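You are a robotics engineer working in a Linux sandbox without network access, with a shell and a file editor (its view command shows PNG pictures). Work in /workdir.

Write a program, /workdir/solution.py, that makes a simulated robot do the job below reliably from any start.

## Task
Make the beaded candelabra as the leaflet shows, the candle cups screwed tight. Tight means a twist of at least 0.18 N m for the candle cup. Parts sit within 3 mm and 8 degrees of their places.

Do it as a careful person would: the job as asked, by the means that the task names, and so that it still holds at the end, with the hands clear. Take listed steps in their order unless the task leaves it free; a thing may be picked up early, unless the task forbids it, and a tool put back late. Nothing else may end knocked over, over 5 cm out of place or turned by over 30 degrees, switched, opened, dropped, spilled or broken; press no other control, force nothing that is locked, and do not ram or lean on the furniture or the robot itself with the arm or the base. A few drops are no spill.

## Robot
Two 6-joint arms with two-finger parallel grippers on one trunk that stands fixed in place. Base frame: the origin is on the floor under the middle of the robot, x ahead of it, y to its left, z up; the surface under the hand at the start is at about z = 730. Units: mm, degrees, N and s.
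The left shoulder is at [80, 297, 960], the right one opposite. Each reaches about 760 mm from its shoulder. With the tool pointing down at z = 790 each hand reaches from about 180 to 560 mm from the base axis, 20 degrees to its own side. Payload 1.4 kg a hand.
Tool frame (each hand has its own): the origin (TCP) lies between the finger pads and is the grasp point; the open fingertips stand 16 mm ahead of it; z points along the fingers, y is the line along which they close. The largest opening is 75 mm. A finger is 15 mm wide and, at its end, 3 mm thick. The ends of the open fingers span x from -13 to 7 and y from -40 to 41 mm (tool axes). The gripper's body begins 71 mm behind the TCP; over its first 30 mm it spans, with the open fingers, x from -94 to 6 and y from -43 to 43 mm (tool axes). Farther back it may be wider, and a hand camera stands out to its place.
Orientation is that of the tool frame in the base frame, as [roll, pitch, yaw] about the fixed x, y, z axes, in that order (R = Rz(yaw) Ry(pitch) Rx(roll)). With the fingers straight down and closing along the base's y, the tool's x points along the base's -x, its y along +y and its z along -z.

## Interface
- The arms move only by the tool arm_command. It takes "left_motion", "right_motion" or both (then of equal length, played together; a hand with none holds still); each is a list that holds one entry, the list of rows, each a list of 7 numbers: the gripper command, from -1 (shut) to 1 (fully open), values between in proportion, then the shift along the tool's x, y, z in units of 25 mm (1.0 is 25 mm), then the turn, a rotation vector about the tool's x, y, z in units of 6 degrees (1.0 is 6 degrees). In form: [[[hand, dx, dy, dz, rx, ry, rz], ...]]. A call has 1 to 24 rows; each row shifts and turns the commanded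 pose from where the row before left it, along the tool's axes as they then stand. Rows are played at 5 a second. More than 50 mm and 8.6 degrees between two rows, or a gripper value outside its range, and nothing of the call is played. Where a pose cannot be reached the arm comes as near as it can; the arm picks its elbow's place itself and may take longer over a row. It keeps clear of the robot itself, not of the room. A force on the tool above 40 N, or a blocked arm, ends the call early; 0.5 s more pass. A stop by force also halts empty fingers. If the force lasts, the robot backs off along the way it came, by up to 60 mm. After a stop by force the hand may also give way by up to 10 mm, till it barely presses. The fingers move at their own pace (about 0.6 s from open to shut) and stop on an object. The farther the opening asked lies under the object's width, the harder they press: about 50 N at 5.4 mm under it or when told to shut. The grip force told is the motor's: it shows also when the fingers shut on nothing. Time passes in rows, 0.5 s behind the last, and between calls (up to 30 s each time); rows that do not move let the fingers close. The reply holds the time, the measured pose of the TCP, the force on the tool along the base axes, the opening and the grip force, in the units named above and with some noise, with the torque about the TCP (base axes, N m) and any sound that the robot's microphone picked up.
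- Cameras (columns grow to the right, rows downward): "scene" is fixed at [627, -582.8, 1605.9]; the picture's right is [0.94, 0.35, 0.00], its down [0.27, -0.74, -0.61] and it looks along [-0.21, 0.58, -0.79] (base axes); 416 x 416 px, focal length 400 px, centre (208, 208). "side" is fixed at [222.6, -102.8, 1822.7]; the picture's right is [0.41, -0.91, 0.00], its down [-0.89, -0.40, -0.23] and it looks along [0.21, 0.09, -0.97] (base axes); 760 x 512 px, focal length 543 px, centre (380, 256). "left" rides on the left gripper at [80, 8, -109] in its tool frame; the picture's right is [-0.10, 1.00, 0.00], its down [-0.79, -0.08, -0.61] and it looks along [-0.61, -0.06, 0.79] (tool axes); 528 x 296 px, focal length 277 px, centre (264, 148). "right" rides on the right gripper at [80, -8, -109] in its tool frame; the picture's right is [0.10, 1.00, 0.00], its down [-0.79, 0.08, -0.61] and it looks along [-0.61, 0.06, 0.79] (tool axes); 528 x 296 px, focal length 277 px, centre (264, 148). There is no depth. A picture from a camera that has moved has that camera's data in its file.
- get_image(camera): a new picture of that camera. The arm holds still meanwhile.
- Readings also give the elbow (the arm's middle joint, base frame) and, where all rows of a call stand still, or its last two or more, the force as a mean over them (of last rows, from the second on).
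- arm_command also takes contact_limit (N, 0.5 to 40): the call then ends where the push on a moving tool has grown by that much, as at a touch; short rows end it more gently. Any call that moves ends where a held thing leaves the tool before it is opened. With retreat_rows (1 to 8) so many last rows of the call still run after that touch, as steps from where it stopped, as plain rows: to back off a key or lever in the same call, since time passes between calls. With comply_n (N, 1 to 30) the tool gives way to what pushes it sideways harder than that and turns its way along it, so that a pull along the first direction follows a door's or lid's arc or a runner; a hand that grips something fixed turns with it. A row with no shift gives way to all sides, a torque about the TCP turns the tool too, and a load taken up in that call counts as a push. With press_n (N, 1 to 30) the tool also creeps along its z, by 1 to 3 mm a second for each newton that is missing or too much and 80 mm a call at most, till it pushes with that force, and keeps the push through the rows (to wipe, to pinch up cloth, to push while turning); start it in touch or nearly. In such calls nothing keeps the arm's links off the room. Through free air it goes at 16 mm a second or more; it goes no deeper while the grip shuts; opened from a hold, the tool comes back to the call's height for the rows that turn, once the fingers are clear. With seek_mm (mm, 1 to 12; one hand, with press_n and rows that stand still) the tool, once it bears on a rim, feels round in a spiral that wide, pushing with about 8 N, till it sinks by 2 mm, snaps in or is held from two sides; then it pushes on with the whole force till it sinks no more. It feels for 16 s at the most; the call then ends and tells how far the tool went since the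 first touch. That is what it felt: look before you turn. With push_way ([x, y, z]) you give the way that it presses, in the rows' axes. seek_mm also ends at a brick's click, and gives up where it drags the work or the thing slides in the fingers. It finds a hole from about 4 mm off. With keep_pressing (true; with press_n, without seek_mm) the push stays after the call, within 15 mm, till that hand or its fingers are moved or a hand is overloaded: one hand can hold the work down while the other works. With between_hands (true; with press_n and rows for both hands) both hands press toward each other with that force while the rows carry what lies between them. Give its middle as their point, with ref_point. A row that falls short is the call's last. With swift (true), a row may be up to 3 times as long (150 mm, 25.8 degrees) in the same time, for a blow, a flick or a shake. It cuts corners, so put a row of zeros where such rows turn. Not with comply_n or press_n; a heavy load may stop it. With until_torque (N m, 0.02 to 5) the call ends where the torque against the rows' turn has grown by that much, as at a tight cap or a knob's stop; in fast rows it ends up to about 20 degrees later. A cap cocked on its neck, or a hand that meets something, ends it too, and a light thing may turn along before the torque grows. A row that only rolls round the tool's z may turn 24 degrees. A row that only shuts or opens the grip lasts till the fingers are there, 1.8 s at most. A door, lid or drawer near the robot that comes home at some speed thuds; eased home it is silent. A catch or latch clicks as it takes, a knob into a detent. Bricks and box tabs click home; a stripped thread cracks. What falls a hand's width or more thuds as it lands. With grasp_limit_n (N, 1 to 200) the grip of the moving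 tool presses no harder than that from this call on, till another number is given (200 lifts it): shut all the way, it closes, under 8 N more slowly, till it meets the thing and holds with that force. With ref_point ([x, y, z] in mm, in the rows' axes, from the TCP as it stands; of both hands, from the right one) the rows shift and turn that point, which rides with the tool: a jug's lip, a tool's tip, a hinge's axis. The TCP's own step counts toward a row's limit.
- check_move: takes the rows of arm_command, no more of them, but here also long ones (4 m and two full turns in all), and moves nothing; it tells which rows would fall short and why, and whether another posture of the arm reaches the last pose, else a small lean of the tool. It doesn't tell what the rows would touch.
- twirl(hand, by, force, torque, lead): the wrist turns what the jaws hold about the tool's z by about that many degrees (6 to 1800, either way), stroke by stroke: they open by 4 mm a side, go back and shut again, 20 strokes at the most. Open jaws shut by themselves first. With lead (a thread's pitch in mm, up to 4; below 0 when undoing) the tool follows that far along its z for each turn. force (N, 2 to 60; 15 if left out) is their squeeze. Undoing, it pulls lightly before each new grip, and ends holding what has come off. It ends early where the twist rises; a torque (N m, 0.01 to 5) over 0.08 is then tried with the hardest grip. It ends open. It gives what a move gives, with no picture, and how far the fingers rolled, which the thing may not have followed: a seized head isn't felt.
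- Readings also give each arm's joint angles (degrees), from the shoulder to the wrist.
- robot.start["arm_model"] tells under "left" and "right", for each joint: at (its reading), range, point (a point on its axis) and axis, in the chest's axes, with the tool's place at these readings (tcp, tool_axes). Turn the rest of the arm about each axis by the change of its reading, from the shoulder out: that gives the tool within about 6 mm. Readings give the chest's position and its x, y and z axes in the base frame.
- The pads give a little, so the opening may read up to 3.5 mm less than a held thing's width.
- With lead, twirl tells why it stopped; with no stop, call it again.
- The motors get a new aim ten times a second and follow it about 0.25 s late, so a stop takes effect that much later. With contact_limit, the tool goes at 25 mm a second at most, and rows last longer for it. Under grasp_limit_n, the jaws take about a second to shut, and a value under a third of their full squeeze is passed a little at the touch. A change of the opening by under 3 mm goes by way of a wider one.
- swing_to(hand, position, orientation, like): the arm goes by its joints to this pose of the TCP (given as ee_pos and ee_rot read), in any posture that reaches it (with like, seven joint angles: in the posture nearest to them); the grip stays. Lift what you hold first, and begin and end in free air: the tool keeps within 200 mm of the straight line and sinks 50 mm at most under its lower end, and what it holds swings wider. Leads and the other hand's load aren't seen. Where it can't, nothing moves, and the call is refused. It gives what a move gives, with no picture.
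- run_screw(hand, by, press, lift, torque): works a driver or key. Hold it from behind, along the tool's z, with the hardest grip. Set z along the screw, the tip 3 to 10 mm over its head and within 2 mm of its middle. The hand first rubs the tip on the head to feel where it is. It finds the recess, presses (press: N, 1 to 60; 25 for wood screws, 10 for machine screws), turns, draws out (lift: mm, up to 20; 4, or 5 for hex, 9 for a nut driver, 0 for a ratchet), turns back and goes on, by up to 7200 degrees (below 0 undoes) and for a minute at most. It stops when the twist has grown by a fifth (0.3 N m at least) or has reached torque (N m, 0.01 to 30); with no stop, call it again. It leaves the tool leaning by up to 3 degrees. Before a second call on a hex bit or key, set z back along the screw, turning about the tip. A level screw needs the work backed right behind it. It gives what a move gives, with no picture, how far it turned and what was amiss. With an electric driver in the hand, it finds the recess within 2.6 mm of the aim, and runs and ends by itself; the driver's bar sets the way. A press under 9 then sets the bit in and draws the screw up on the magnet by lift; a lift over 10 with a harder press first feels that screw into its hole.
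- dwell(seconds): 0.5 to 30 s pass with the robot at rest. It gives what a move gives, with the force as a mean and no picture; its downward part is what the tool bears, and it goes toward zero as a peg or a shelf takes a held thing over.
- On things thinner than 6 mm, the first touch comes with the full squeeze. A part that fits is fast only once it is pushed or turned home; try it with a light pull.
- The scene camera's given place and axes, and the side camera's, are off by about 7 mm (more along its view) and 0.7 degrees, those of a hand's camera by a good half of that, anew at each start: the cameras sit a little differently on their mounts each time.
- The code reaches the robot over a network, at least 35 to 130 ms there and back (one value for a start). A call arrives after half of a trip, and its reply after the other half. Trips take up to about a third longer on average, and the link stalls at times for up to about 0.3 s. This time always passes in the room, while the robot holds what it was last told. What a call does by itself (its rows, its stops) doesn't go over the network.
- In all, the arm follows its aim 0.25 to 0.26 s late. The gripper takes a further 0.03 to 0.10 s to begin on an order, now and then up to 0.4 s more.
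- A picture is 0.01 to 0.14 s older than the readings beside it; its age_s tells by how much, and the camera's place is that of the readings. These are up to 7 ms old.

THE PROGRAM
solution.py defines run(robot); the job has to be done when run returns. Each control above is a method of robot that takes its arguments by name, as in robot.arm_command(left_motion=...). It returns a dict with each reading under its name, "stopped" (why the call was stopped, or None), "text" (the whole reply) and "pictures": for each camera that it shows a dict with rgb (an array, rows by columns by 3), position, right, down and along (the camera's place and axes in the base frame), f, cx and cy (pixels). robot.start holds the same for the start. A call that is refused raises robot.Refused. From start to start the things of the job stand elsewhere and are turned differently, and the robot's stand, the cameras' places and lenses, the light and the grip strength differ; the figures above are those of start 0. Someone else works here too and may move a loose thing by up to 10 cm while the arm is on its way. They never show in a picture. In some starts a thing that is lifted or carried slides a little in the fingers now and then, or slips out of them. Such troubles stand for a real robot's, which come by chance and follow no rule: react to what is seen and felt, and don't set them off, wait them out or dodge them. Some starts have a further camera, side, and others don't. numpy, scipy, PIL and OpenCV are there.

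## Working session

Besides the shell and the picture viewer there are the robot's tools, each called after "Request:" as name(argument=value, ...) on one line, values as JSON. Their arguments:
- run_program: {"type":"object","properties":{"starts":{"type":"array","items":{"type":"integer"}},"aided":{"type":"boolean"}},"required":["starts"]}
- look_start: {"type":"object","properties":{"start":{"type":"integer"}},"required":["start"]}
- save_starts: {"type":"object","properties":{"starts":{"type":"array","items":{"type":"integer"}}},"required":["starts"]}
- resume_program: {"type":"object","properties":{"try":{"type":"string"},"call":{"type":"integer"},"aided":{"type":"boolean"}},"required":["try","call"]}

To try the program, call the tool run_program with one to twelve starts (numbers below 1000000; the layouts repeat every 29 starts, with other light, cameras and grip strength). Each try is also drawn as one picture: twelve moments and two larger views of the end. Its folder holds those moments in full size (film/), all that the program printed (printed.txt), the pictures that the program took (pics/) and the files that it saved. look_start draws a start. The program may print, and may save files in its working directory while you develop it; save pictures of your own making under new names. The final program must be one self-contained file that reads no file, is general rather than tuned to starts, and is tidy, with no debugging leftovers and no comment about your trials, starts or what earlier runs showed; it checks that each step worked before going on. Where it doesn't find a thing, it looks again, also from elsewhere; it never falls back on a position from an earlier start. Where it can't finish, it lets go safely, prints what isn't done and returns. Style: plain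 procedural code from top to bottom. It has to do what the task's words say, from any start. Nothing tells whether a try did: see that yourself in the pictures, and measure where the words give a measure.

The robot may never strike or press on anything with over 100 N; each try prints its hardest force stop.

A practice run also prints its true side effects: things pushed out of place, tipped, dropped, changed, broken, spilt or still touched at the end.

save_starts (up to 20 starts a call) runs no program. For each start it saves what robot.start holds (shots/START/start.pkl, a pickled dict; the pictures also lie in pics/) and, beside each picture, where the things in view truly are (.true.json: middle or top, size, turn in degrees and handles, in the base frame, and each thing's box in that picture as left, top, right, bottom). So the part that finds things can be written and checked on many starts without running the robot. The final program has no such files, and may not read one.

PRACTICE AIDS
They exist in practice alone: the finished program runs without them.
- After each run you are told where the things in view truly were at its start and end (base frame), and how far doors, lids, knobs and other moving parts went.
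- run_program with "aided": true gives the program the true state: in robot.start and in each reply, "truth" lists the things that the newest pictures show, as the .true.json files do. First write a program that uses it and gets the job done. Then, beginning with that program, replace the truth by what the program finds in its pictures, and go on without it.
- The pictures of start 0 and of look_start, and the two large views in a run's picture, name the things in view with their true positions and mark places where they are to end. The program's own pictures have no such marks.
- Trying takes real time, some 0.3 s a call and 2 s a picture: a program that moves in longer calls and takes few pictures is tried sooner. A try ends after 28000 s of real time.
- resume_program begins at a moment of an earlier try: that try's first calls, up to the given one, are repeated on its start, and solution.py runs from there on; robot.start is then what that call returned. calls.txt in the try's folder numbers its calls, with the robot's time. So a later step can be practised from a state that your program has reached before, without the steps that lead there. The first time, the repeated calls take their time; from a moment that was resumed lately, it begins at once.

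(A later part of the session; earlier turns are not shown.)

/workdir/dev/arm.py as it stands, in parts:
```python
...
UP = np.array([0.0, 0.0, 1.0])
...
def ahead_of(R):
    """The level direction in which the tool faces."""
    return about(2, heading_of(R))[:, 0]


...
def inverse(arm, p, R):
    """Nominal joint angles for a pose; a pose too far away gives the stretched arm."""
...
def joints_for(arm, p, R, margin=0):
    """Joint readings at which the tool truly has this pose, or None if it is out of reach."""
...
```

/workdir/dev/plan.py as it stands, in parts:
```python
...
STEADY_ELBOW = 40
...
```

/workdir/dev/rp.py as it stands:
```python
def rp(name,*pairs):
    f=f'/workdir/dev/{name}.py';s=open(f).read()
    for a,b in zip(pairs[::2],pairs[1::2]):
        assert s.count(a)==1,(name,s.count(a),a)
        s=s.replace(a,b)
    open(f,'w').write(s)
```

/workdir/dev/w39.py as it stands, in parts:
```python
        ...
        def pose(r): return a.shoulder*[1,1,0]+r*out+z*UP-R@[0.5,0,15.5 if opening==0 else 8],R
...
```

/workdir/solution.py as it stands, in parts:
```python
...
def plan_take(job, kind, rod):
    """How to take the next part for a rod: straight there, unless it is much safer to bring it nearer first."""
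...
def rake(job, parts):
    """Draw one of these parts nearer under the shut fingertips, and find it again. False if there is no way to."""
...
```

```bash
cd /workdir/dev; python3 - <<'EOF'
from rp import rp
rp('job','''    # After a miss the fingertips go a little lower and farther.
    deeper = min(seen.failures, 2) * (ahead_of(pose[1]) - 1.5 * UP)
''','''    # For a flat part, and after a miss, the fingertips go down to the floor and a little farther.
    deeper = (2 if part.kind in FLAT else min(seen.failures, 2)) * (ahead_of(pose[1]) - 1.5 * UP)
''')
rp('vis','''ROUND = ("blue", "green", "red")
''','''ROUND, FLAT = ("blue", "green", "red"), ("white", "dish")
''')
rp('plan','''    return all(q is not None and q[2] > elbow for q in (joints_for(arm, p, R, margin=1) for p, R in poses))
''','''    return all(q is not None and q[2] > elbow for q in (joints_for(arm, p, R, margin=1) for p, R in poses))


def stretch(arm, pose):
    """Degrees by which the elbow is too straight at a pose to hold the hand steady."""
    q = joints_for(arm, *pose) if inverse(arm, *pose)[2] < 70 else arm.middle
    return STEADY_ELBOW if q is None else max(STEADY_ELBOW - q[2], 0)
''','max(STEADY_ELBOW - inverse(arm, *way.pose)[2], 0) / 4','stretch(arm, way.pose) / 3',
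'max(STEADY_ELBOW - joints_for(arm, *poses[2])[2], 0) / 5','stretch(arm, poses[2]) / 5')
EOF
cd ..; sed -n 20,60p dev/t6.py; time OMP_NUM_THREADS=1 python3 dev/t6.py | cut -c1-250
```

```text
    job=SimpleNamespace(arms=A,busy=None,failed_poses=[],base=base,tray=base,leaflet=LF.get(s,np.array([175,-190,160])),stacks={r:[] for r in ROD_TIP},parts=[SimpleNamespace(kind=k,centre=c,axis=UP,failures=0) for k,c in P])
    o=[]
    for p in job.parts:
        r=min(np.hypot(*(p.centre-a.shoulder)[:2]) for a in A)
        if r>615:
            res=[]
            for e in E[:12]:
                for a,x in zip(A,e): a.errors=x
                w=plan_shift(job,[p]);res.append('--' if w is None else f'{w.tilt}^{w.lift:g}e{joints_for(w.arm,*w.pose)[2]:.0f}')
            o.append(f'{s} {p.kind} {p.centre} r{r:.0f} '+' '.join(res))
    return o
print(len(E),np.array([[e[0][3],e[1][3]] for e in E[:12]]).T)
for r in Pool(2).map(one,range(29)):
    for x in r: print(x)
39 [[ 1. -2. -1. -1. -3. -0.  5.  3.  3. -2. -1.  1.]
 [-4.  1. -4. -2. -1.  3.  2.  3. -1.  1. -3.  3.]]
0 orange [621. -12. 751.] r631 43^0e48 38^0e52 43^0e51 38^0e43 38^0e48 38^0e55 38^0e53 38^0e57 38^0e45 38^0e51 38^0e38 38^0e56
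0 orange [715. 338. 742.] r656 43^0e45 47^0e47 47^0e49 47^0e50 47^0e44 43^0e41 43^0e52 43^0e50 43^0e49 47^0e47 47^0e50 43^0e43
0 dish [632.  59. 744.] r621 32^0e41 38^0e51 38^0e53 38^0e54 38^0e50 38^0e54 32^0e49 32^0e45 32^0e45 38^0e51 38^0e54 32^0e40
0 dish [ 729. -256.  735.] r670 50^0e36 47^0e49 50^0e39 47^0e39 47^0e45 43^0e42 43^0e41 43^0e46 47^0e44 47^0e49 50^0e40 43^0e45
1 green [645. -96. 752.] r620 43^0e51 38^0e55 38^0e39 38^0e47 38^0e52 38^0e58 38^0e56 38^0e60 38^0e49 38^0e55 38^0e43 38^0e59
1 red [646. -10. 749.] r654 43^2e43 43^0e40 47^2e48 47^2e49 43^0e35 43^0e45 43^0e41 43^0e47 43^2e46 43^0e39 47^2e48 43^0e45
2 orange [632. -48. 751.] r625 47^0e41 38^0e44 43^0e40 43^0e48 38^0e40 32^0e41 38^0e46 32^0e44 43^0e50 38^0e43 43^0e44 32^0e42
3 white [ 702. -277.  736.] r642 43^0e41 38^0e45 43^0e43 43^0e51 38^0e41 38^0e49 38^0e48 38^0e53 38^0e40 38^0e45 43^0e47 38^0e51
3 orange [624.  -8. 751.] r635 43^0e44 38^0e49 43^0e48 38^0e39 38^0e45 38^0e52 38^0e50 38^0e54 38^0e41 38^0e48 43^0e51 38^0e53
3 orange [ 794. -199.  742.] r741 -- -- -- -- -- -- -- -- -- -- -- --
4 cup [650. -85. 757.] r628 43^0e47 38^0e51 43^0e50 38^0e43 38^0e48 38^0e55 38^0e53 38^0e57 38^0e45 38^0e51 43^0e53 38^0e56
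5 white [743. 210. 736.] r689 50^0e36 53^0e28 53^0e33 53^0e35 56^0e34 53^0e38 50^0e45 50^0e42 50^0e42 53^0e30 53^0e35 50^0e33
6 white [636.  44. 745.] r630 38^0e46 43^0e49 43^0e52 43^0e53 43^0e48 43^0e53 32^0e41 32^0e37 38^0e50 43^0e50 43^0e53 38^0e45
6 orange [698. 381. 742.] r643 38^0e42 43^0e46 43^0e48 43^0e49 43^0e42 43^0e52 38^0e50 38^0e48 38^0e47 43^0e46 43^0e49 38^0e40
6 dish [754. 298. 735.] r694 50^0e38 -- -- 50^0e24 -- 50^0e30 50^2e46 50^2e43 50^2e43 -- 50^0e25 50^0e36
6 blue [ 730. -281.  740.] r670 50^2e36 47^0e47 50^0e36 47^0e38 47^0e43 43^0e40 47^0e50 43^0e44 47^0e43 47^0e47 50^0e41 43^0e43
6 cup [649. -35. 757.] r646 47^0e47 38^0e39 47^0e50 43^0e46 43^0e51 38^0e44 38^0e41 38^0e47 43^0e48 43^0e54 43^0e42 38^0e45
8 orange [700. 204. 742.] r647 43^0e53 43^0e42 43^0e46 43^0e46 43^0e40 43^0e48 38^0e47 38^0e44 38^0e43 43^0e43 43^0e46 43^0e52
8 dish [682. 292. 735.] r622 32^0e41 38^0e49 38^0e52 38^0e53 38^0e47 38^0e55 32^0e49 32^0e47 32^0e47 38^0e50 38^0e53 38^0e57
8 blue [644. -83. 749.] r623 43^0e51 38^0e53 38^0e40 38^0e45 38^0e50 38^0e57 38^0e54 38^0e59 38^0e47 38^0e53 38^0e41 38^0e57
8 dish [619.  21. 744.] r625 38^0e55 38^0e46 38^0e49 38^0e50 38^0e46 38^0e49 32^0e46 32^0e42 32^0e42 38^0e47 38^0e49 38^0e54
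10 white [638.  33. 745.] r637 38^0e44 43^0e49 38^0e41 38^0e42 43^0e49 38^0e42 38^0e51 38^0e48 38^0e48 43^0e50 38^0e42 38^0e44
10 orange [ 736. -308.  742.] r676 53^0e33 47^0e41 53^0e36 50^0e38 50^0e43 47^0e46 47^0e45 47^0e49 50^0e44 47^0e41 53^0e41 47^0e48
11 dish [740. 293. 735.] r680 47^0e39 50^0e37 50^0e41 50^2e40 50^0e34 47^0e34 47^0e47 47^0e45 47^0e44 50^0e38 50^2e40 47^0e39
12 green [645.  24. 752.] r647 38^5e40 47^0e46 43^0e46 47^0e36 47^0e42 47^0e50 38^0e45 38^0e41 38^0e41 47^0e45 43^0e46 47^0e50
12 white [698. 371. 736.] r642 38^0e46 43^0e49 43^0e52 43^0e52 43^0e46 38^0e41 38^0e53 38^0e51 38^0e50 43^0e50 43^0e53 38^0e44
12 dish [ 723. -273.  735.] r664 50^0e43 43^0e43 50^0e45 47^0e46 47^0e50 43^0e48 43^0e47 43^0e51 47^0e50 43^0e43 47^0e40 43^0e50
13 cup [646. -21. 757.] r649 47^0e45 43^0e52 47^0e48 43^0e44 43^0e49 38^0e41 43^0e53 38^0e44 43^0e45 43^0e52 47^0e51 38^0e42
14 blue [623.  42. 749.] r619 32^0e41 38^0e50 38^0e53 38^0e54 38^0e50 38^0e53 32^0e49 32^0e45 32^0e45 38^0e51 38^0e53 32^0e40
15 orange [620. -11. 751.] r630 38^0e43 38^0e52 43^0e51 38^0e44 38^0e49 38^0e55 38^0e53 38^0e57 38^0e45 38^0e51 38^0e39 38^0e56
15 cup [ 726. -152.  748.] r682 53^0e28 50^0e46 53^0e34 50^0e36 50^0e42 47^0e39 47^0e39 47^0e43 50^0e40 50^0e46 53^0e38 47^0e41
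16 blue [643.  34. 749.] r641 38^0e43 47^2e48 38^2e37 38^2e37 47^2e44 38^2e37 38^0e50 38^0e47 38^0e47 47^2e47 38^2e37 38^0e42
16 white [ 738. -247.  736.] r680 56^0e28 47^0e39 50^0e21 50^0e38 47^0e34 47^0e44 47^0e42 47^0e48 47^0e36 47^0e39 50^0e30 47^0e46
16 orange [765. 302. 742.] r705 53^8e37 56^8e29 56^8e34 53^8e22 56^8e22 53^8e29 53^11e45 53^11e43 53^11e42 56^8e30 53^8e23 53^8e35
16 blue [706. 336. 740.] r647 38^0e39 43^0e43 43^0e46 43^0e47 43^0e40 43^0e49 38^0e47 38^0e45 38^0e44 43^0e43 43^0e47 43^0e52
17 blue [687. 347. 740.] r629 38^0e53 38^0e42 38^0e45 38^0e46 38^0e39 38^0e49 32^0e42 38^0e57 38^0e57 38^0e43 38^0e46 38^0e52
17 dish [665. 160. 744.] r621 38^0e59 38^0e50 38^0e52 38^0e53 38^0e48 38^0e54 38^0e64 38^0e62 38^0e62 38^0e50 38^0e53 38^0e58
17 dish [675.  96. 744.] r648 38^0e40 43^0e42 43^0e45 43^0e46 43^0e40 43^0e47 38^0e47 38^0e44 38^0e44 43^0e43 43^0e46 43^0e52
17 cup [676. -41. 757.] r668 50^0e32 47^0e47 50^0e37 47^0e36 47^0e43 43^0e39 47^0e48 43^0e43 47^0e39 47^0e46 50^0e41 43^0e40
18 dish [624. -34. 744.] r624 38^0e39 32^0e40 38^0e42 38^0e49 38^0e53 32^0e45 32^0e42 32^0e48 38^0e50 38^0e56 38^0e45 32^0e46
19 blue [617.  15. 749.] r626 38^0e53 38^0e43 43^0e42 43^0e49 38^0e41 38^0e48 38^0e45 38^0e50 43^0e50 38^0e43 43^0e45 38^0e48
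20 blue [641.  22. 749.] r644 43^0e53 43^0e44 43^0e47 43^0e48 43^0e43 43^0e40 38^0e46 38^0e43 38^0e42 43^0e45 43^0e47 43^0e40
20 dish [ 711. -401.  735.] r659 47^0e39 43^0e47 47^0e41 47^0e50 43^0e43 43^0e50 43^0e50 43^0e54 43^0e44 43^0e47 47^0e44 43^0e53
21 blue [687. -32. 749.] r682 56^0e25 47^2e39 56^0e32 56^0e42 47^2e34 50^2e42 50^2e39 50^2e45 53^2e37 47^2e38 56^0e37 50^2e43
21 green [ 691. -322.  743.] r631 43^8e48 38^8e51 43^8e50 38^8e43 38^8e48 38^8e55 38^8e54 38^8e58 38^8e48 38^8e51 43^8e53 38^8e57
21 white [668.  24. 745.] r668 47^0e51 47^0e40 47^0e44 47^0e45 47^0e39 47^0e44 43^0e42 43^0e43 43^0e43 47^0e41 47^0e44 47^0e50
21 dish [677. 367. 735.] r621 32^0e43 38^0e50 38^0e53 38^0e53 38^0e48 38^0e56 32^0e50 32^0e48 32^0e48 38^0e51 38^0e54 32^0e41
22 orange [735. 337. 742.] r676 47^0e42 50^0e38 50^0e41 50^0e42 50^0e34 47^0e36 47^0e50 47^0e48 47^0e47 50^0e39 50^0e43 47^0e40
23 orange [635.   5. 751.] r646 43^0e53 43^0e44 43^0e47 43^0e48 43^0e43 43^0e47 38^0e46 38^0e42 38^0e42 43^0e45 43^0e47 43^0e53
24 dish [635. -27. 744.] r637 43^0e45 38^0e49 43^0e48 38^0e40 38^0e46 38^0e53 38^0e50 38^0e55 38^0e42 38^0e49 43^0e51 38^0e53
24 cup [ 722. -229.  748.] r666 50^0e38 47^0e51 50^0e41 47^0e42 47^0e47 43^0e44 43^0e42 43^0e47 47^0e46 47^0e50 50^0e45 43^0e46
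25 white [644.  22. 745.] r647 38^0e41 43^0e38 43^0e49 43^0e49 43^0e33 43^0e43 43^0e40 43^0e46 38^0e45 43^0e37 43^0e49 43^0e44
25 orange [ 689. -257.  742.] r630 43^0e48 38^0e52 43^0e50 38^0e43 38^0e48 38^0e55 38^0e54 38^0e58 38^0e47 38^0e51 43^0e53 38^0e57
26 orange [692. 507. 742.] r665 47^0e50 47^0e39 47^0e42 47^0e43 50^0e43 47^0e47 43^0e47 43^0e45 43^0e45 47^0e40 47^0e43 47^0e49
26 dish [676. 239. 744.] r619 32^0e44 38^0e51 38^0e54 38^0e55 38^0e49 38^0e56 32^0e51 32^0e49 32^0e48 38^0e52 38^0e55 32^0e42
26 red [660. -37. 749.] r655 47^0e39 43^0e49 47^0e43 43^0e39 43^0e45 43^0e53 43^0e50 43^0e55 43^0e42 43^0e48 47^0e47 43^0e53
26 dish [680. 389. 744.] r626 38^0e56 38^0e46 38^0e49 38^0e49 38^0e43 38^0e52 32^0e45 32^0e43 32^0e43 38^0e46 38^0e50 38^0e54
27 white [642.  38. 745.] r638 38^0e43 43^0e47 43^0e51 43^0e51 43^0e47 43^0e51 38^0e50 38^0e47 38^0e46 43^0e48 43^0e51 38^0e42
27 red [ 698. -323.  740.] r638 43^0e42 38^0e47 43^0e44 43^0e52 38^0e42 38^0e50 38^0e50 38^0e53 38^0e42 38^0e46 43^0e48 38^0e52
27 blue [707. 257. 740.] r648 43^0e53 43^0e42 43^0e45 43^0e46 47^0e50 43^0e48 38^0e46 38^0e43 38^0e43 43^0e42 43^0e46 43^0e51
28 red [637.  -9. 749.] r646 43^0e48 38^0e40 43^0e39 43^0e47 38^0e35 38^0e45 38^0e41 38^0e47 43^0e48 38^0e39 43^0e43 38^0e45
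real	6m1.671s
user	11m22.871s
sys	0m0.124s
```

```bash
cd /workdir/dev; python3 - <<'EOF'
from rp import rp
rp('job','''def fit_part(job, kind, rod):
''','''def needs_raking(way, attempt):
    """Whether there is no way to take a part, or only a doubtful one, which still gets every fourth attempt."""
    return way is None or attempt % 4 < 3 and (way.part.failures > 1 or stretch(way.arm, way.pose) > 8)


def fit_part(job, kind, rod):
''','''    for _ in range(16):
        way = plan_take(job, kind, rod)
        if way is None or way.part.failures > 1:
            if rake(job, [part for part in job.parts if part.kind == kind and (way is None or part is way.part)]):
                continue
''','''    for attempt in range(20):
        way = plan_take(job, kind, rod)
        parts = [way.part] if way else [part for part in job.parts if part.kind == kind]
        if needs_raking(way, attempt) and rake(job, parts):
            continue
''','''    for _ in range(12):
        parts = [part for part in job.parts if hemmed_in''','''    for attempt in range(12):
        parts = [part for part in job.parts if hemmed_in''',
'if (way is None or way.part.failures > 1) and rake(job, [way.part]','if needs_raking(way, attempt) and rake(job, [way.part]')
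EOF
cd ..; python3 dev/mk.py; awk 'length>120{print FILENAME": "FNR": "length}' solution.py; python3 -m pyflakes solution.py; cat dev/t4.py | head -40; python3 dev/mk.py dbg
```

```text
1848 lines
solution.py: 714: 121
solution.py: 898: 123
solution.py: 1157: 123
from off import *
exec(source('arm','mov','vis','cal','plan','sv','job'))
np.set_printoptions(precision=0,suppress=True,linewidth=200)
from multiprocessing import Pool
B=pickle.load(open('dev/bases.pkl','rb'))
def one(s):
    st,T=common.load(s);rob=SimpleNamespace(start=st);A=[make_arm(rob,n) for n in('left','right')]
    base=np.array([*B[s],0.]);P=[(NAME[x['name'][:4]],np.array(x['centre'])) for x in T]
    job=SimpleNamespace(arms=A,busy=None,failed_poses=[],base=base,tray=base,leaflet=np.array([165,-150,130]),stacks={r:[] for r in ROD_TIP},parts=[SimpleNamespace(kind=k,centre=c,axis=UP,failures=0) for k,c in P])
    if s in S009: job.leaflet=pickle.load(open(f'runs/009_start{s}/cal.pkl','rb'))[3]
    o=[];t=time.time()
    for part in [p for p in job.parts if hemmed_in(job,p)]:
        w=plan_shift(job,[part]);o.append(f'HEMMED {part.kind} {off_base(base,part.centre)} {w and (w.tilt,w.lift,round(w.cost))}')
        if w:
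            job.parts=[p for p in job.parts if p is not w.part];p,R=w.pose;held=SimpleNamespace(kind=part.kind,centre=(w.part.centre-p)@R,axis=UP@R,tilt=w.tilt)
            p,R=plan_put(job,w.arm,held);w.part.centre=p+R@held.centre;job.parts.append(w.part)
    for kind,rod in STEPS[:15+sum(p.kind=='cup' for p in job.parts)]:
        for n in range(3):
            w=plan_take(job,kind,rod)
            if w is None: o.append(f'NONE {kind} {[off_base(base,p.centre) for p in job.parts if p.kind==kind]}');break
            job.parts=[p for p in job.parts if p is not w.part];job.busy=w.arm
            if w.onto:
                if w.cost>4 or w.lift: o.append(f"{kind}{w.tilt}^{w.lift}/{w.cost:.0f}{off_base(base,w.part.centre)}")
                break
            p,R=w.pose;held=SimpleNamespace(kind=kind,centre=(w.part.centre-p)@R,axis=UP@R,tilt=w.tilt);o.append(f'[shift {kind} t{w.tilt}^{w.lift} {w.cost:.0f} {off_base(base,w.part.centre)}]')
            p,R=plan_put(job,w.arm,held);w.part.centre=p+R@held.centre;job.parts.append(w.part)
        job.stacks[rod].append(kind)
    return f'{s} {B[s]} {time.time()-t:.0f}s '+' '.join(o)
for r in Pool(2).map(one,range(29)): print(r)
1922 lines
python3.13: No module named pyflakes
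```

Request:
run_program(starts=[100,101,102,103,104,105,106,107,108,109,110,111], aided=false)

```text
start 100: the program ran to its end; ended at 1396 s after 883 calls; force stops 2, the hardest at 40 N; side effects: none; picture: runs/023_start100/film.png
truly, at the start (base frame, mm): blue round bead middle [351.0, 143.0, 740.0], turned -129.0 degrees; white disc bead middle [347.0, -127.0, 736.0], turned 57.0 degrees; orange barrel bead middle [446.0, 47.0, 751.0], turned -50.0 degrees; drip dish middle [489.0, 237.0, 744.0], turned 64.0 degrees; green large round bead middle [619.0, 85.0, 752.0], turned -59.0 degrees; white disc bead middle [342.0, 393.0, 736.0], turned -35.0 degrees; red lantern bead middle [620.0, 141.0, 749.0], turned 2.0 degrees; orange barrel bead middle [456.0, 160.0, 751.0], turned -97.0 degrees; red lantern bead middle [660.0, -288.0, 740.0], turned 102.0 degrees; blue round bead middle [530.0, 394.0, 740.0], turned -5.0 degrees; drip dish middle [360.0, 276.0, 735.0], turned 139.0 degrees; blue round bead middle [341.0, 60.0, 740.0], turned 17.0 degrees; white disc bead middle [582.0, 201.0, 745.0], turned 99.0 degrees; orange barrel bead middle [453.0, -295.0, 742.0], turned -137.0 degrees; drip dish middle [579.0, -170.0, 744.0], turned -22.0 degrees; candle cup middle [646.0, -21.0, 757.0], turned -26.0 degrees
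truly, at the end (base frame, mm): blue round bead middle [533.0, 46.0, 873.0], turned -152.0 degrees; white disc bead middle [532.0, -32.0, 788.0], turned 76.0 degrees; orange barrel bead middle [532.0, 46.0, 831.0], turned -47.0 degrees; drip dish middle [533.0, 124.0, 823.0], turned 51.0 degrees; green large round bead middle [533.0, 45.0, 774.0], turned -78.0 degrees; white disc bead middle [532.0, 46.0, 793.0], turned -105.0 degrees; red lantern bead middle [532.0, 45.0, 809.0], turned -12.0 degrees; orange barrel bead middle [533.0, 123.0, 806.0], turned -98.0 degrees; red lantern bead middle [533.0, 45.0, 853.0], turned 135.0 degrees; blue round bead middle [532.0, 123.0, 771.0], turned -38.0 degrees; drip dish middle [533.0, 46.0, 889.0], turned 108.0 degrees; blue round bead middle [532.0, -32.0, 771.0], turned 22.0 degrees; white disc bead middle [533.0, 124.0, 788.0], turned 87.0 degrees; orange barrel bead middle [533.0, -33.0, 806.0], turned -110.0 degrees; drip dish middle [532.0, -33.0, 823.0], turned -8.0 degrees; candle cup middle [533.0, 45.0, 905.0], turned -101.0 degrees
Done: all parts are on their rods, and the three cups are tight.
end 1396.3 {-1: ['blue', 'white', 'orange', 'dish', 'cup'], 0: ['green', 'white', 'red', 'orange', 'red', 'blue', 'dish', 'cup'], 1: ['blue', 'white', 'orange', 'dish', 'cup']}

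start 101: the program ran to its end; ended at 1282 s after 811 calls; force stops 0; side effects: none; picture: runs/023_start101/film.png
truly, at the start (base frame, mm): blue round bead middle [623.0, 42.0, 749.0], turned 122.0 degrees; white disc bead middle [626.0, -322.0, 745.0], turned -134.0 degrees; orange barrel bead middle [602.0, 271.0, 742.0], turned 120.0 degrees; drip dish middle [405.0, 280.0, 735.0], turned 130.0 degrees; green large round bead middle [309.0, -124.0, 743.0], turned -148.0 degrees; white disc bead middle [612.0, 130.0, 745.0], turned 96.0 degrees; red lantern bead middle [563.0, -337.0, 750.0], turned -8.0 degrees; orange barrel bead middle [584.0, 212.0, 751.0], turned 114.0 degrees; red lantern bead middle [606.0, -244.0, 749.0], turned 52.0 degrees; blue round bead middle [493.0, 300.0, 740.0], turned 110.0 degrees; drip dish middle [427.0, 110.0, 744.0], turned 90.0 degrees; blue round bead middle [428.0, -156.0, 749.0], turned 12.0 degrees; white disc bead middle [508.0, 100.0, 745.0], turned -165.0 degrees; orange barrel bead middle [584.0, -400.0, 742.0], turned -143.0 degrees; drip dish middle [318.0, -356.0, 735.0], turned -13.0 degrees; candle cup middle [427.0, -224.0, 757.0], turned -153.0 degrees
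truly, at the end (base frame, mm): blue round bead middle [532.0, -54.0, 873.0], turned 103.0 degrees; white disc bead middle [531.0, -133.0, 788.0], turned -77.0 degrees; orange barrel bead middle [532.0, -54.0, 831.0], turned 72.0 degrees; drip dish middle [532.0, 23.0, 823.0], turned 151.0 degrees; green large round bead middle [532.0, -55.0, 774.0], turned -155.0 degrees; white disc bead middle [532.0, -55.0, 793.0], turned 74.0 degrees; red lantern bead middle [532.0, -55.0, 853.0], turned 36.0 degrees; orange barrel bead middle [532.0, 23.0, 806.0], turned 104.0 degrees; red lantern bead middle [532.0, -55.0, 809.0], turned 74.0 degrees; blue round bead middle [532.0, 23.0, 771.0], turned 79.0 degrees; drip dish middle [532.0, -54.0, 889.0], turned -12.0 degrees; blue round bead middle [532.0, -133.0, 771.0], turned 10.0 degrees; white disc bead middle [532.0, 23.0, 788.0], turned -175.0 degrees; orange barrel bead middle [531.0, -133.0, 806.0], turned -114.0 degrees; drip dish middle [532.0, -133.0, 823.0], turned 42.0 degrees; candle cup middle [532.0, -133.0, 839.0], turned -177.0 degrees
Done: all parts are on their rods, and the three cups are tight.
end 1281.9 {-1: ['blue', 'white', 'orange', 'dish', 'cup'], 0: ['green', 'white', 'red', 'orange', 'red', 'blue', 'dish', 'cup'], 1: ['blue', 'white', 'orange', 'dish', 'cup']}

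start 102: the program ran to its end; ended at 1338 s after 823 calls; force stops 0; side effects: none; picture: runs/023_start102/film.png
truly, at the start (base frame, mm): blue round bead middle [444.0, 359.0, 749.0], turned -116.0 degrees; white disc bead middle [344.0, -203.0, 736.0], turned 167.0 degrees; orange barrel bead middle [615.0, 44.0, 751.0], turned -66.0 degrees; drip dish middle [595.0, 450.0, 735.0], turned 69.0 degrees; green large round bead middle [589.0, -221.0, 746.0], turned 80.0 degrees; white disc bead middle [327.0, 272.0, 736.0], turned -97.0 degrees; red lantern bead middle [428.0, -173.0, 749.0], turned -90.0 degrees; orange barrel bead middle [608.0, 340.0, 751.0], turned -2.0 degrees; red lantern bead middle [333.0, -130.0, 740.0], turned 31.0 degrees; blue round bead middle [362.0, 184.0, 740.0], turned 148.0 degrees; drip dish middle [463.0, 452.0, 735.0], turned 87.0 degrees; blue round bead middle [611.0, -104.0, 749.0], turned 62.0 degrees; white disc bead middle [440.0, 227.0, 745.0], turned -9.0 degrees; orange barrel bead middle [620.0, -11.0, 751.0], turned -58.0 degrees; drip dish middle [435.0, -86.0, 744.0], turned -40.0 degrees; candle cup middle [726.0, -151.0, 748.0], turned 88.0 degrees
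truly, at the end (base frame, mm): blue round bead middle [531.0, 172.0, 771.0], turned -154.0 degrees; white disc bead middle [530.0, 16.0, 788.0], turned -166.0 degrees; orange barrel bead middle [531.0, 94.0, 831.0], turned -79.0 degrees; drip dish middle [531.0, 94.0, 889.0], turned -22.0 degrees; green large round bead middle [531.0, 94.0, 774.0], turned 68.0 degrees; white disc bead middle [531.0, 94.0, 793.0], turned -122.0 degrees; red lantern bead middle [531.0, 93.0, 853.0], turned -64.0 degrees; orange barrel bead middle [532.0, 172.0, 806.0], turned -22.0 degrees; red lantern bead middle [531.0, 94.0, 809.0], turned 63.0 degrees; blue round bead middle [531.0, 93.0, 873.0], turned 143.0 degrees; drip dish middle [531.0, 172.0, 823.0], turned 50.0 degrees; blue round bead middle [530.0, 15.0, 771.0], turned 74.0 degrees; white disc bead middle [531.0, 172.0, 788.0], turned -14.0 degrees; orange barrel bead middle [531.0, 15.0, 806.0], turned -62.0 degrees; drip dish middle [530.0, 15.0, 823.0], turned -15.0 degrees; candle cup middle [531.0, 94.0, 905.0], turned 28.0 degrees
Done: all parts are on their rods, and the three cups are tight.
end 1338.0 {-1: ['blue', 'white', 'orange', 'dish', 'cup'], 0: ['green', 'white', 'red', 'orange', 'red', 'blue', 'dish', 'cup'], 1: ['blue', 'white', 'orange', 'dish', 'cup']}

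start 103: the program ran to its end; ended at 1289 s after 802 calls; force stops 0; side effects: none; picture: runs/023_start103/film.png
truly, at the start (base frame, mm): blue round bead middle [643.0, 34.0, 749.0], turned -160.0 degrees; white disc bead middle [738.0, -247.0, 736.0], turned 17.0 degrees; orange barrel bead middle [765.0, 302.0, 742.0], turned -117.0 degrees; drip dish middle [634.0, 171.0, 744.0], turned 156.0 degrees; green large round bead middle [503.0, -299.0, 743.0], turned -48.0 degrees; white disc bead middle [438.0, 245.0, 745.0], turned 74.0 degrees; red lantern bead middle [353.0, 119.0, 740.0], turned 35.0 degrees; orange barrel bead middle [574.0, 270.0, 751.0], turned -93.0 degrees; red lantern bead middle [459.0, 157.0, 749.0], turned -168.0 degrees; blue round bead middle [706.0, 336.0, 740.0], turned 124.0 degrees; drip dish middle [331.0, -40.0, 735.0], turned -97.0 degrees; blue round bead middle [626.0, -153.0, 749.0], turned -66.0 degrees; white disc bead middle [574.0, 383.0, 736.0], turned 133.0 degrees; orange barrel bead middle [383.0, -304.0, 742.0], turned 112.0 degrees; drip dish middle [432.0, -137.0, 744.0], turned -27.0 degrees; candle cup middle [576.0, -298.0, 748.0], turned -132.0 degrees
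truly, at the end (base frame, mm): blue round bead middle [532.0, 43.0, 873.0], turned -167.0 degrees; white disc bead middle [532.0, -35.0, 788.0], turned 41.0 degrees; orange barrel bead middle [532.0, 43.0, 831.0], turned -156.0 degrees; drip dish middle [532.0, 121.0, 823.0], turned 148.0 degrees; green large round bead middle [533.0, 43.0, 774.0], turned -12.0 degrees; white disc bead middle [532.0, 43.0, 793.0], turned 52.0 degrees; red lantern bead middle [532.0, 43.0, 809.0], turned 16.0 degrees; orange barrel bead middle [531.0, 122.0, 806.0], turned -112.0 degrees; red lantern bead middle [532.0, 44.0, 853.0], turned 178.0 degrees; blue round bead middle [531.0, 121.0, 771.0], turned 100.0 degrees; drip dish middle [532.0, 43.0, 889.0], turned -107.0 degrees; blue round bead middle [532.0, -35.0, 771.0], turned -50.0 degrees; white disc bead middle [531.0, 122.0, 788.0], turned 102.0 degrees; orange barrel bead middle [532.0, -35.0, 806.0], turned 140.0 degrees; drip dish middle [532.0, -35.0, 823.0], turned -22.0 degrees; candle cup middle [532.0, -35.0, 839.0], turned -149.0 degrees
Done: all parts are on their rods, and the three cups are tight.
end 1288.8 {-1: ['blue', 'white', 'orange', 'dish', 'cup'], 0: ['green', 'white', 'red', 'orange', 'red', 'blue', 'dish', 'cup'], 1: ['blue', 'white', 'orange', 'dish', 'cup']}

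start 104: the program ran to its end; ended at 1393 s after 875 calls; force stops 0; side effects: none; picture: runs/023_start104/film.png
truly, at the start (base frame, mm): blue round bead middle [477.0, 251.0, 749.0], turned -147.0 degrees; white disc bead middle [532.0, -210.0, 745.0], turned -120.0 degrees; orange barrel bead middle [462.0, 127.0, 751.0], turned 134.0 degrees; drip dish middle [571.0, 182.0, 744.0], turned 161.0 degrees; green large round bead middle [491.0, 43.0, 752.0], turned 166.0 degrees; white disc bead middle [402.0, 93.0, 736.0], turned -162.0 degrees; red lantern bead middle [635.0, -339.0, 740.0], turned 69.0 degrees; orange barrel bead middle [523.0, 362.0, 742.0], turned 70.0 degrees; red lantern bead middle [468.0, -270.0, 749.0], turned 104.0 degrees; blue round bead middle [687.0, 347.0, 740.0], turned -4.0 degrees; drip dish middle [665.0, 160.0, 744.0], turned -90.0 degrees; blue round bead middle [410.0, -349.0, 740.0], turned -56.0 degrees; white disc bead middle [508.0, 124.0, 745.0], turned -24.0 degrees; orange barrel bead middle [430.0, -32.0, 742.0], turned -83.0 degrees; drip dish middle [675.0, 96.0, 744.0], turned 68.0 degrees; candle cup middle [676.0, -41.0, 757.0], turned 146.0 degrees
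truly, at the end (base frame, mm): blue round bead middle [583.0, -5.0, 873.0], turned -174.0 degrees; white disc bead middle [582.0, -84.0, 788.0], turned -110.0 degrees; orange barrel bead middle [583.0, -6.0, 831.0], turned 150.0 degrees; drip dish middle [584.0, 72.0, 823.0], turned 149.0 degrees; green large round bead middle [583.0, -5.0, 774.0], turned 156.0 degrees; white disc bead middle [583.0, -6.0, 793.0], turned 176.0 degrees; red lantern bead middle [583.0, -6.0, 809.0], turned 100.0 degrees; orange barrel bead middle [584.0, 72.0, 806.0], turned 38.0 degrees; red lantern bead middle [583.0, -5.0, 853.0], turned 115.0 degrees; blue round bead middle [583.0, 73.0, 771.0], turned -32.0 degrees; drip dish middle [582.0, -84.0, 823.0], turned -92.0 degrees; blue round bead middle [583.0, -84.0, 771.0], turned -26.0 degrees; white disc bead middle [583.0, 72.0, 788.0], turned -26.0 degrees; orange barrel bead middle [582.0, -83.0, 806.0], turned -63.0 degrees; drip dish middle [583.0, -5.0, 889.0], turned 89.0 degrees; candle cup middle [584.0, 72.0, 839.0], turned 137.0 degrees
Done: all parts are on their rods, and the three cups are tight.
end 1392.9 {-1: ['blue', 'white', 'orange', 'dish', 'cup'], 0: ['green', 'white', 'red', 'orange', 'red', 'blue', 'dish', 'cup'], 1: ['blue', 'white', 'orange', 'dish', 'cup']}

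start 105: the program ran to its end; ended at 1374 s after 810 calls; force stops 0; side effects: none; picture: runs/023_start105/film.png
truly, at the start (base frame, mm): blue round bead middle [431.0, -47.0, 749.0], turned -81.0 degrees; white disc bead middle [321.0, -62.0, 736.0], turned 157.0 degrees; orange barrel bead middle [476.0, 366.0, 742.0], turned -73.0 degrees; drip dish middle [567.0, 281.0, 744.0], turned -107.0 degrees; green large round bead middle [452.0, -172.0, 752.0], turned 100.0 degrees; white disc bead middle [416.0, 302.0, 745.0], turned -73.0 degrees; red lantern bead middle [519.0, -225.0, 749.0], turned 24.0 degrees; orange barrel bead middle [561.0, 372.0, 740.0], turned 177.0 degrees; red lantern bead middle [629.0, 119.0, 749.0], turned -15.0 degrees; blue round bead middle [379.0, 43.0, 740.0], turned 127.0 degrees; drip dish middle [342.0, 119.0, 735.0], turned -62.0 degrees; blue round bead middle [593.0, -101.0, 749.0], turned 4.0 degrees; white disc bead middle [442.0, 171.0, 745.0], turned 30.0 degrees; orange barrel bead middle [568.0, -324.0, 742.0], turned 164.0 degrees; drip dish middle [624.0, -34.0, 744.0], turned -104.0 degrees; candle cup middle [444.0, -228.0, 757.0], turned 34.0 degrees
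truly, at the end (base frame, mm): blue round bead middle [534.0, 120.0, 771.0], turned -58.0 degrees; white disc bead middle [533.0, -36.0, 788.0], turned 177.0 degrees; orange barrel bead middle [534.0, 120.0, 806.0], turned -167.0 degrees; drip dish middle [534.0, 120.0, 823.0], turned -126.0 degrees; green large round bead middle [533.0, 42.0, 774.0], turned 142.0 degrees; white disc bead middle [534.0, 120.0, 788.0], turned -94.0 degrees; red lantern bead middle [534.0, 42.0, 853.0], turned -2.0 degrees; orange barrel bead middle [534.0, 42.0, 831.0], turned -38.0 degrees; red lantern bead middle [534.0, 42.0, 809.0], turned -29.0 degrees; blue round bead middle [534.0, 42.0, 873.0], turned 99.0 degrees; drip dish middle [534.0, 42.0, 889.0], turned -94.0 degrees; blue round bead middle [533.0, -36.0, 771.0], turned 13.0 degrees; white disc bead middle [534.0, 42.0, 793.0], turned 19.0 degrees; orange barrel bead middle [533.0, -36.0, 806.0], turned -165.0 degrees; drip dish middle [534.0, -36.0, 823.0], turned -113.0 degrees; candle cup middle [534.0, -36.0, 839.0], turned 20.0 degrees
Done: all parts are on their rods, and the three cups are tight.
end 1373.5 {-1: ['blue', 'white', 'orange', 'dish', 'cup'], 0: ['green', 'white', 'red', 'orange', 'red', 'blue', 'dish', 'cup'], 1: ['blue', 'white', 'orange', 'dish', 'cup']}

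start 106: the program ran to its end; ended at 1223 s after 782 calls; force stops 0; side effects: none; picture: runs/023_start106/film.png
truly, at the start (base frame, mm): blue round bead middle [458.0, 70.0, 749.0], turned 117.0 degrees; white disc bead middle [562.0, -179.0, 745.0], turned -111.0 degrees; orange barrel bead middle [423.0, 337.0, 751.0], turned -88.0 degrees; drip dish middle [629.0, 141.0, 744.0], turned -27.0 degrees; green large round bead middle [347.0, -19.0, 743.0], turned 148.0 degrees; white disc bead middle [429.0, 191.0, 745.0], turned 5.0 degrees; red lantern bead middle [420.0, 3.0, 749.0], turned -83.0 degrees; orange barrel bead middle [587.0, 443.0, 742.0], turned 89.0 degrees; red lantern bead middle [321.0, -187.0, 740.0], turned 75.0 degrees; blue round bead middle [625.0, 62.0, 749.0], turned 0.0 degrees; drip dish middle [430.0, 265.0, 744.0], turned -178.0 degrees; blue round bead middle [617.0, 15.0, 749.0], turned -54.0 degrees; white disc bead middle [579.0, 278.0, 745.0], turned 116.0 degrees; orange barrel bead middle [351.0, 146.0, 742.0], turned 58.0 degrees; drip dish middle [448.0, -161.0, 744.0], turned -70.0 degrees; candle cup middle [491.0, -263.0, 748.0], turned -75.0 degrees
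truly, at the end (base frame, mm): blue round bead middle [527.0, 171.0, 771.0], turned 133.0 degrees; white disc bead middle [532.0, 15.0, 788.0], turned -141.0 degrees; orange barrel bead middle [529.0, 93.0, 831.0], turned -117.0 degrees; drip dish middle [529.0, 93.0, 889.0], turned -37.0 degrees; green large round bead middle [529.0, 93.0, 774.0], turned 174.0 degrees; white disc bead middle [529.0, 93.0, 793.0], turned 5.0 degrees; red lantern bead middle [529.0, 93.0, 853.0], turned -92.0 degrees; orange barrel bead middle [526.0, 171.0, 806.0], turned 60.0 degrees; red lantern bead middle [529.0, 93.0, 809.0], turned 114.0 degrees; blue round bead middle [529.0, 93.0, 873.0], turned -10.0 degrees; drip dish middle [527.0, 171.0, 823.0], turned 174.0 degrees; blue round bead middle [532.0, 15.0, 771.0], turned -61.0 degrees; white disc bead middle [526.0, 171.0, 788.0], turned 105.0 degrees; orange barrel bead middle [532.0, 15.0, 806.0], turned 56.0 degrees; drip dish middle [531.0, 15.0, 823.0], turned -27.0 degrees; candle cup middle [532.0, 15.0, 839.0], turned -79.0 degrees
Done: all parts are on their rods, and the three cups are tight.
end 1223.2 {-1: ['blue', 'white', 'orange', 'dish', 'cup'], 0: ['green', 'white', 'red', 'orange', 'red', 'blue', 'dish', 'cup'], 1: ['blue', 'white', 'orange', 'dish', 'cup']}

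start 107: the program ran to its end; ended at 1175 s after 926 calls; force stops 6, the hardest at 54 N; side effects: none; picture: runs/023_start107/film.png
truly, at the start (base frame, mm): blue round bead middle [449.0, -77.0, 749.0], turned 92.0 degrees; white disc bead middle [574.0, -195.0, 745.0], turned 90.0 degrees; orange barrel bead middle [594.0, 39.0, 751.0], turned -81.0 degrees; drip dish middle [670.0, 307.0, 735.0], turned -66.0 degrees; green large round bead middle [438.0, -184.0, 752.0], turned -179.0 degrees; white disc bead middle [428.0, 14.0, 745.0], turned 18.0 degrees; red lantern bead middle [382.0, -31.0, 740.0], turned 90.0 degrees; orange barrel bead middle [434.0, 100.0, 751.0], turned -178.0 degrees; red lantern bead middle [418.0, -399.0, 740.0], turned 66.0 degrees; blue round bead middle [641.0, 22.0, 749.0], turned 143.0 degrees; drip dish middle [354.0, 42.0, 735.0], turned 9.0 degrees; blue round bead middle [620.0, -46.0, 749.0], turned 75.0 degrees; white disc bead middle [630.0, 184.0, 745.0], turned 6.0 degrees; orange barrel bead middle [521.0, -224.0, 751.0], turned 158.0 degrees; drip dish middle [712.0, -401.0, 735.0], turned 25.0 degrees; candle cup middle [471.0, -267.0, 757.0], turned 117.0 degrees
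truly, at the end (base frame, mm): blue round bead middle [411.0, -42.0, 773.0], turned 174.0 degrees; white disc bead middle [410.0, -42.0, 790.0], turned 124.0 degrees; orange barrel bead middle [330.0, -50.0, 828.0], turned 24.0 degrees; drip dish middle [253.0, -57.0, 815.0], turned -12.0 degrees; green large round bead middle [333.0, -50.0, 771.0], turned -72.0 degrees; white disc bead middle [332.0, -50.0, 790.0], turned 108.0 degrees; red lantern bead middle [329.0, -50.0, 850.0], turned -107.0 degrees; orange barrel bead middle [254.0, -57.0, 798.0], turned -96.0 degrees; red lantern bead middle [332.0, -50.0, 806.0], turned -156.0 degrees; blue round bead middle [256.0, -57.0, 764.0], turned -139.0 degrees; drip dish middle [397.0, -888.0, 739.0], turned -158.0 degrees; blue round bead middle [328.0, -50.0, 870.0], turned 25.0 degrees; white disc bead middle [255.0, -57.0, 781.0], turned 84.0 degrees; orange barrel bead middle [409.0, -42.0, 807.0], turned -173.0 degrees; drip dish middle [367.0, 47.0, 735.0], turned -39.0 degrees; candle cup middle [440.0, 82.0, 752.0], turned 130.0 degrees
Not done: cup on the left rod, cup on the right rod, cup on the middle rod
end 1174.8 {-1: ['blue', 'white', 'orange', 'dish'], 0: ['green', 'white', 'red', 'orange', 'red', 'blue', 'dish'], 1: ['blue', 'white', 'orange', 'dish']}

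start 108: the program ran to its end; ended at 1504 s after 925 calls; force stops 0; side effects: none; picture: runs/023_start108/film.png
truly, at the start (base frame, mm): blue round bead middle [687.0, -32.0, 749.0], turned 102.0 degrees; white disc bead middle [488.0, -359.0, 736.0], turned 170.0 degrees; orange barrel bead middle [580.0, 170.0, 751.0], turned 1.0 degrees; drip dish middle [474.0, 236.0, 744.0], turned 126.0 degrees; green large round bead middle [691.0, -323.0, 743.0], turned -154.0 degrees; white disc bead middle [668.0, 24.0, 745.0], turned -31.0 degrees; red lantern bead middle [397.0, -13.0, 740.0], turned 165.0 degrees; orange barrel bead middle [421.0, 327.0, 742.0], turned -119.0 degrees; red lantern bead middle [352.0, -172.0, 740.0], turned 35.0 degrees; blue round bead middle [474.0, 163.0, 749.0], turned 52.0 degrees; drip dish middle [677.0, 367.0, 735.0], turned 151.0 degrees; blue round bead middle [548.0, -364.0, 740.0], turned 13.0 degrees; white disc bead middle [498.0, 337.0, 736.0], turned -159.0 degrees; orange barrel bead middle [534.0, -273.0, 751.0], turned 91.0 degrees; drip dish middle [546.0, -225.0, 744.0], turned -4.0 degrees; candle cup middle [484.0, -138.0, 757.0], turned 110.0 degrees
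truly, at the end (base frame, mm): blue round bead middle [583.0, -7.0, 873.0], turned 82.0 degrees; white disc bead middle [583.0, -86.0, 788.0], turned -158.0 degrees; orange barrel bead middle [583.0, -7.0, 831.0], turned -17.0 degrees; drip dish middle [583.0, -7.0, 889.0], turned 103.0 degrees; green large round bead middle [584.0, -8.0, 774.0], turned -129.0 degrees; white disc bead middle [583.0, -7.0, 793.0], turned -77.0 degrees; red lantern bead middle [583.0, -8.0, 809.0], turned 153.0 degrees; orange barrel bead middle [584.0, 70.0, 806.0], turned -149.0 degrees; red lantern bead middle [583.0, -7.0, 853.0], turned 38.0 degrees; blue round bead middle [583.0, 70.0, 771.0], turned 47.0 degrees; drip dish middle [584.0, 71.0, 823.0], turned 120.0 degrees; blue round bead middle [584.0, -85.0, 771.0], turned 42.0 degrees; white disc bead middle [584.0, 71.0, 788.0], turned 171.0 degrees; orange barrel bead middle [584.0, -86.0, 806.0], turned 72.0 degrees; drip dish middle [584.0, -86.0, 823.0], turned 8.0 degrees; candle cup middle [584.0, -8.0, 905.0], turned 67.0 degrees
Done: all parts are on their rods, and the three cups are tight.
end 1504.0 {-1: ['blue', 'white', 'orange', 'dish', 'cup'], 0: ['green', 'white', 'red', 'orange', 'red', 'blue', 'dish', 'cup'], 1: ['blue', 'white', 'orange', 'dish', 'cup']}

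start 109: the program ran to its end; ended at 1385 s after 862 calls; force stops 1, the hardest at 40 N; side effects: none; picture: runs/023_start109/film.png
truly, at the start (base frame, mm): blue round bead middle [603.0, 74.0, 749.0], turned -152.0 degrees; white disc bead middle [611.0, -271.0, 736.0], turned -45.0 degrees; orange barrel bead middle [429.0, 366.0, 751.0], turned -136.0 degrees; drip dish middle [546.0, 446.0, 735.0], turned 25.0 degrees; green large round bead middle [478.0, -67.0, 752.0], turned -34.0 degrees; white disc bead middle [432.0, 313.0, 745.0], turned 57.0 degrees; red lantern bead middle [460.0, -254.0, 740.0], turned 7.0 degrees; orange barrel bead middle [735.0, 337.0, 742.0], turned 144.0 degrees; red lantern bead middle [444.0, 35.0, 749.0], turned -85.0 degrees; blue round bead middle [535.0, 378.0, 750.0], turned -142.0 degrees; drip dish middle [331.0, 275.0, 735.0], turned 153.0 degrees; blue round bead middle [572.0, -68.0, 749.0], turned -134.0 degrees; white disc bead middle [598.0, 124.0, 745.0], turned -72.0 degrees; orange barrel bead middle [424.0, 110.0, 751.0], turned -2.0 degrees; drip dish middle [279.0, -3.0, 735.0], turned -15.0 degrees; candle cup middle [425.0, -134.0, 757.0], turned -88.0 degrees
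truly, at the end (base frame, mm): blue round bead middle [528.0, 94.0, 873.0], turned -164.0 degrees; white disc bead middle [525.0, 16.0, 788.0], turned -16.0 degrees; orange barrel bead middle [530.0, 172.0, 806.0], turned 160.0 degrees; drip dish middle [529.0, 172.0, 823.0], turned -9.0 degrees; green large round bead middle [527.0, 94.0, 774.0], turned -22.0 degrees; white disc bead middle [530.0, 172.0, 788.0], turned 38.0 degrees; red lantern bead middle [528.0, 94.0, 853.0], turned 37.0 degrees; orange barrel bead middle [528.0, 94.0, 831.0], turned 114.0 degrees; red lantern bead middle [528.0, 94.0, 809.0], turned -78.0 degrees; blue round bead middle [529.0, 172.0, 771.0], turned -161.0 degrees; drip dish middle [528.0, 95.0, 889.0], turned 100.0 degrees; blue round bead middle [525.0, 17.0, 771.0], turned -132.0 degrees; white disc bead middle [527.0, 94.0, 793.0], turned -58.0 degrees; orange barrel bead middle [525.0, 16.0, 806.0], turned -8.0 degrees; drip dish middle [525.0, 16.0, 823.0], turned 28.0 degrees; candle cup middle [525.0, 16.0, 839.0], turned -93.0 degrees
Done: all parts are on their rods, and the three cups are tight.
end 1384.6 {-1: ['blue', 'white', 'orange', 'dish', 'cup'], 0: ['green', 'white', 'red', 'orange', 'red', 'blue', 'dish', 'cup'], 1: ['blue', 'white', 'orange', 'dish', 'cup']}

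start 110: the program ran to its end; ended at 1572 s after 992 calls; force stops 0; side effects: none; picture: runs/023_start110/film.png
truly, at the start (base frame, mm): blue round bead middle [338.0, -176.0, 740.0], turned -79.0 degrees; white disc bead middle [642.0, -195.0, 745.0], turned 10.0 degrees; orange barrel bead middle [635.0, 5.0, 751.0], turned -31.0 degrees; drip dish middle [469.0, 321.0, 735.0], turned -118.0 degrees; green large round bead middle [626.0, -104.0, 752.0], turned -68.0 degrees; white disc bead middle [538.0, 159.0, 745.0], turned -178.0 degrees; red lantern bead middle [437.0, -175.0, 749.0], turned 145.0 degrees; orange barrel bead middle [463.0, -36.0, 751.0], turned 151.0 degrees; red lantern bead middle [445.0, -274.0, 749.0], turned 141.0 degrees; blue round bead middle [352.0, -113.0, 740.0], turned -57.0 degrees; drip dish middle [609.0, 166.0, 744.0], turned -156.0 degrees; blue round bead middle [566.0, -374.0, 740.0], turned 151.0 degrees; white disc bead middle [443.0, 209.0, 745.0], turned -130.0 degrees; orange barrel bead middle [553.0, -289.0, 751.0], turned 102.0 degrees; drip dish middle [493.0, -404.0, 735.0], turned -122.0 degrees; candle cup middle [623.0, -249.0, 757.0], turned 142.0 degrees
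truly, at the end (base frame, mm): blue round bead middle [530.0, -139.0, 771.0], turned -89.0 degrees; white disc bead middle [530.0, -138.0, 788.0], turned 27.0 degrees; orange barrel bead middle [536.0, -61.0, 831.0], turned -45.0 degrees; drip dish middle [541.0, 18.0, 823.0], turned -156.0 degrees; green large round bead middle [536.0, -61.0, 774.0], turned -76.0 degrees; white disc bead middle [536.0, -61.0, 793.0], turned 157.0 degrees; red lantern bead middle [536.0, -61.0, 853.0], turned 154.0 degrees; orange barrel bead middle [542.0, 17.0, 806.0], turned 143.0 degrees; red lantern bead middle [536.0, -61.0, 809.0], turned 161.0 degrees; blue round bead middle [541.0, 17.0, 771.0], turned -36.0 degrees; drip dish middle [536.0, -61.0, 889.0], turned 170.0 degrees; blue round bead middle [536.0, -61.0, 873.0], turned -100.0 degrees; white disc bead middle [542.0, 17.0, 788.0], turned -152.0 degrees; orange barrel bead middle [530.0, -139.0, 806.0], turned 116.0 degrees; drip dish middle [530.0, -138.0, 823.0], turned -93.0 degrees; candle cup middle [531.0, -138.0, 839.0], turned 132.0 degrees
Done: all parts are on their rods, and the three cups are tight.
end 1571.6 {-1: ['blue', 'white', 'orange', 'dish', 'cup'], 0: ['green', 'white', 'red', 'orange', 'red', 'blue', 'dish', 'cup'], 1: ['blue', 'white', 'orange', 'dish', 'cup']}

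start 111: the program ran to its end; ended at 1310 s after 815 calls; force stops 0; side effects: none; picture: runs/023_start111/film.png
truly, at the start (base frame, mm): blue round bead middle [504.0, 403.0, 740.0], turned -90.0 degrees; white disc bead middle [448.0, -287.0, 736.0], turned -70.0 degrees; orange barrel bead middle [562.0, 417.0, 742.0], turned -31.0 degrees; drip dish middle [432.0, 265.0, 744.0], turned 26.0 degrees; green large round bead middle [347.0, -122.0, 743.0], turned -68.0 degrees; white disc bead middle [441.0, 208.0, 745.0], turned 86.0 degrees; red lantern bead middle [363.0, -60.0, 740.0], turned 93.0 degrees; orange barrel bead middle [629.0, 281.0, 751.0], turned 53.0 degrees; red lantern bead middle [449.0, 149.0, 749.0], turned -38.0 degrees; blue round bead middle [610.0, 89.0, 749.0], turned 7.0 degrees; drip dish middle [434.0, -16.0, 744.0], turned 8.0 degrees; blue round bead middle [642.0, -161.0, 749.0], turned 41.0 degrees; white disc bead middle [500.0, -124.0, 745.0], turned -168.0 degrees; orange barrel bead middle [592.0, -319.0, 742.0], turned -124.0 degrees; drip dish middle [635.0, -27.0, 744.0], turned 60.0 degrees; candle cup middle [722.0, -229.0, 748.0], turned -101.0 degrees
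truly, at the end (base frame, mm): blue round bead middle [531.0, 123.0, 771.0], turned -125.0 degrees; white disc bead middle [531.0, -34.0, 788.0], turned -43.0 degrees; orange barrel bead middle [531.0, 123.0, 806.0], turned -65.0 degrees; drip dish middle [531.0, 122.0, 823.0], turned 10.0 degrees; green large round bead middle [531.0, 45.0, 774.0], turned -65.0 degrees; white disc bead middle [531.0, 122.0, 788.0], turned 76.0 degrees; red lantern bead middle [531.0, 44.0, 853.0], turned 100.0 degrees; orange barrel bead middle [532.0, 44.0, 831.0], turned 25.0 degrees; red lantern bead middle [531.0, 44.0, 809.0], turned -51.0 degrees; blue round bead middle [531.0, 45.0, 873.0], turned 7.0 degrees; drip dish middle [531.0, -34.0, 823.0], turned 24.0 degrees; blue round bead middle [531.0, -34.0, 771.0], turned 69.0 degrees; white disc bead middle [531.0, 44.0, 793.0], turned -153.0 degrees; orange barrel bead middle [531.0, -34.0, 806.0], turned -92.0 degrees; drip dish middle [531.0, 45.0, 889.0], turned 39.0 degrees; candle cup middle [532.0, -34.0, 839.0], turned -109.0 degrees
Done: all parts are on their rods, and the three cups are tight.
end 1309.8 {-1: ['blue', 'white', 'orange', 'dish', 'cup'], 0: ['green', 'white', 'red', 'orange', 'red', 'blue', 'dish', 'cup'], 1: ['blue', 'white', 'orange', 'dish', 'cup']}
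```

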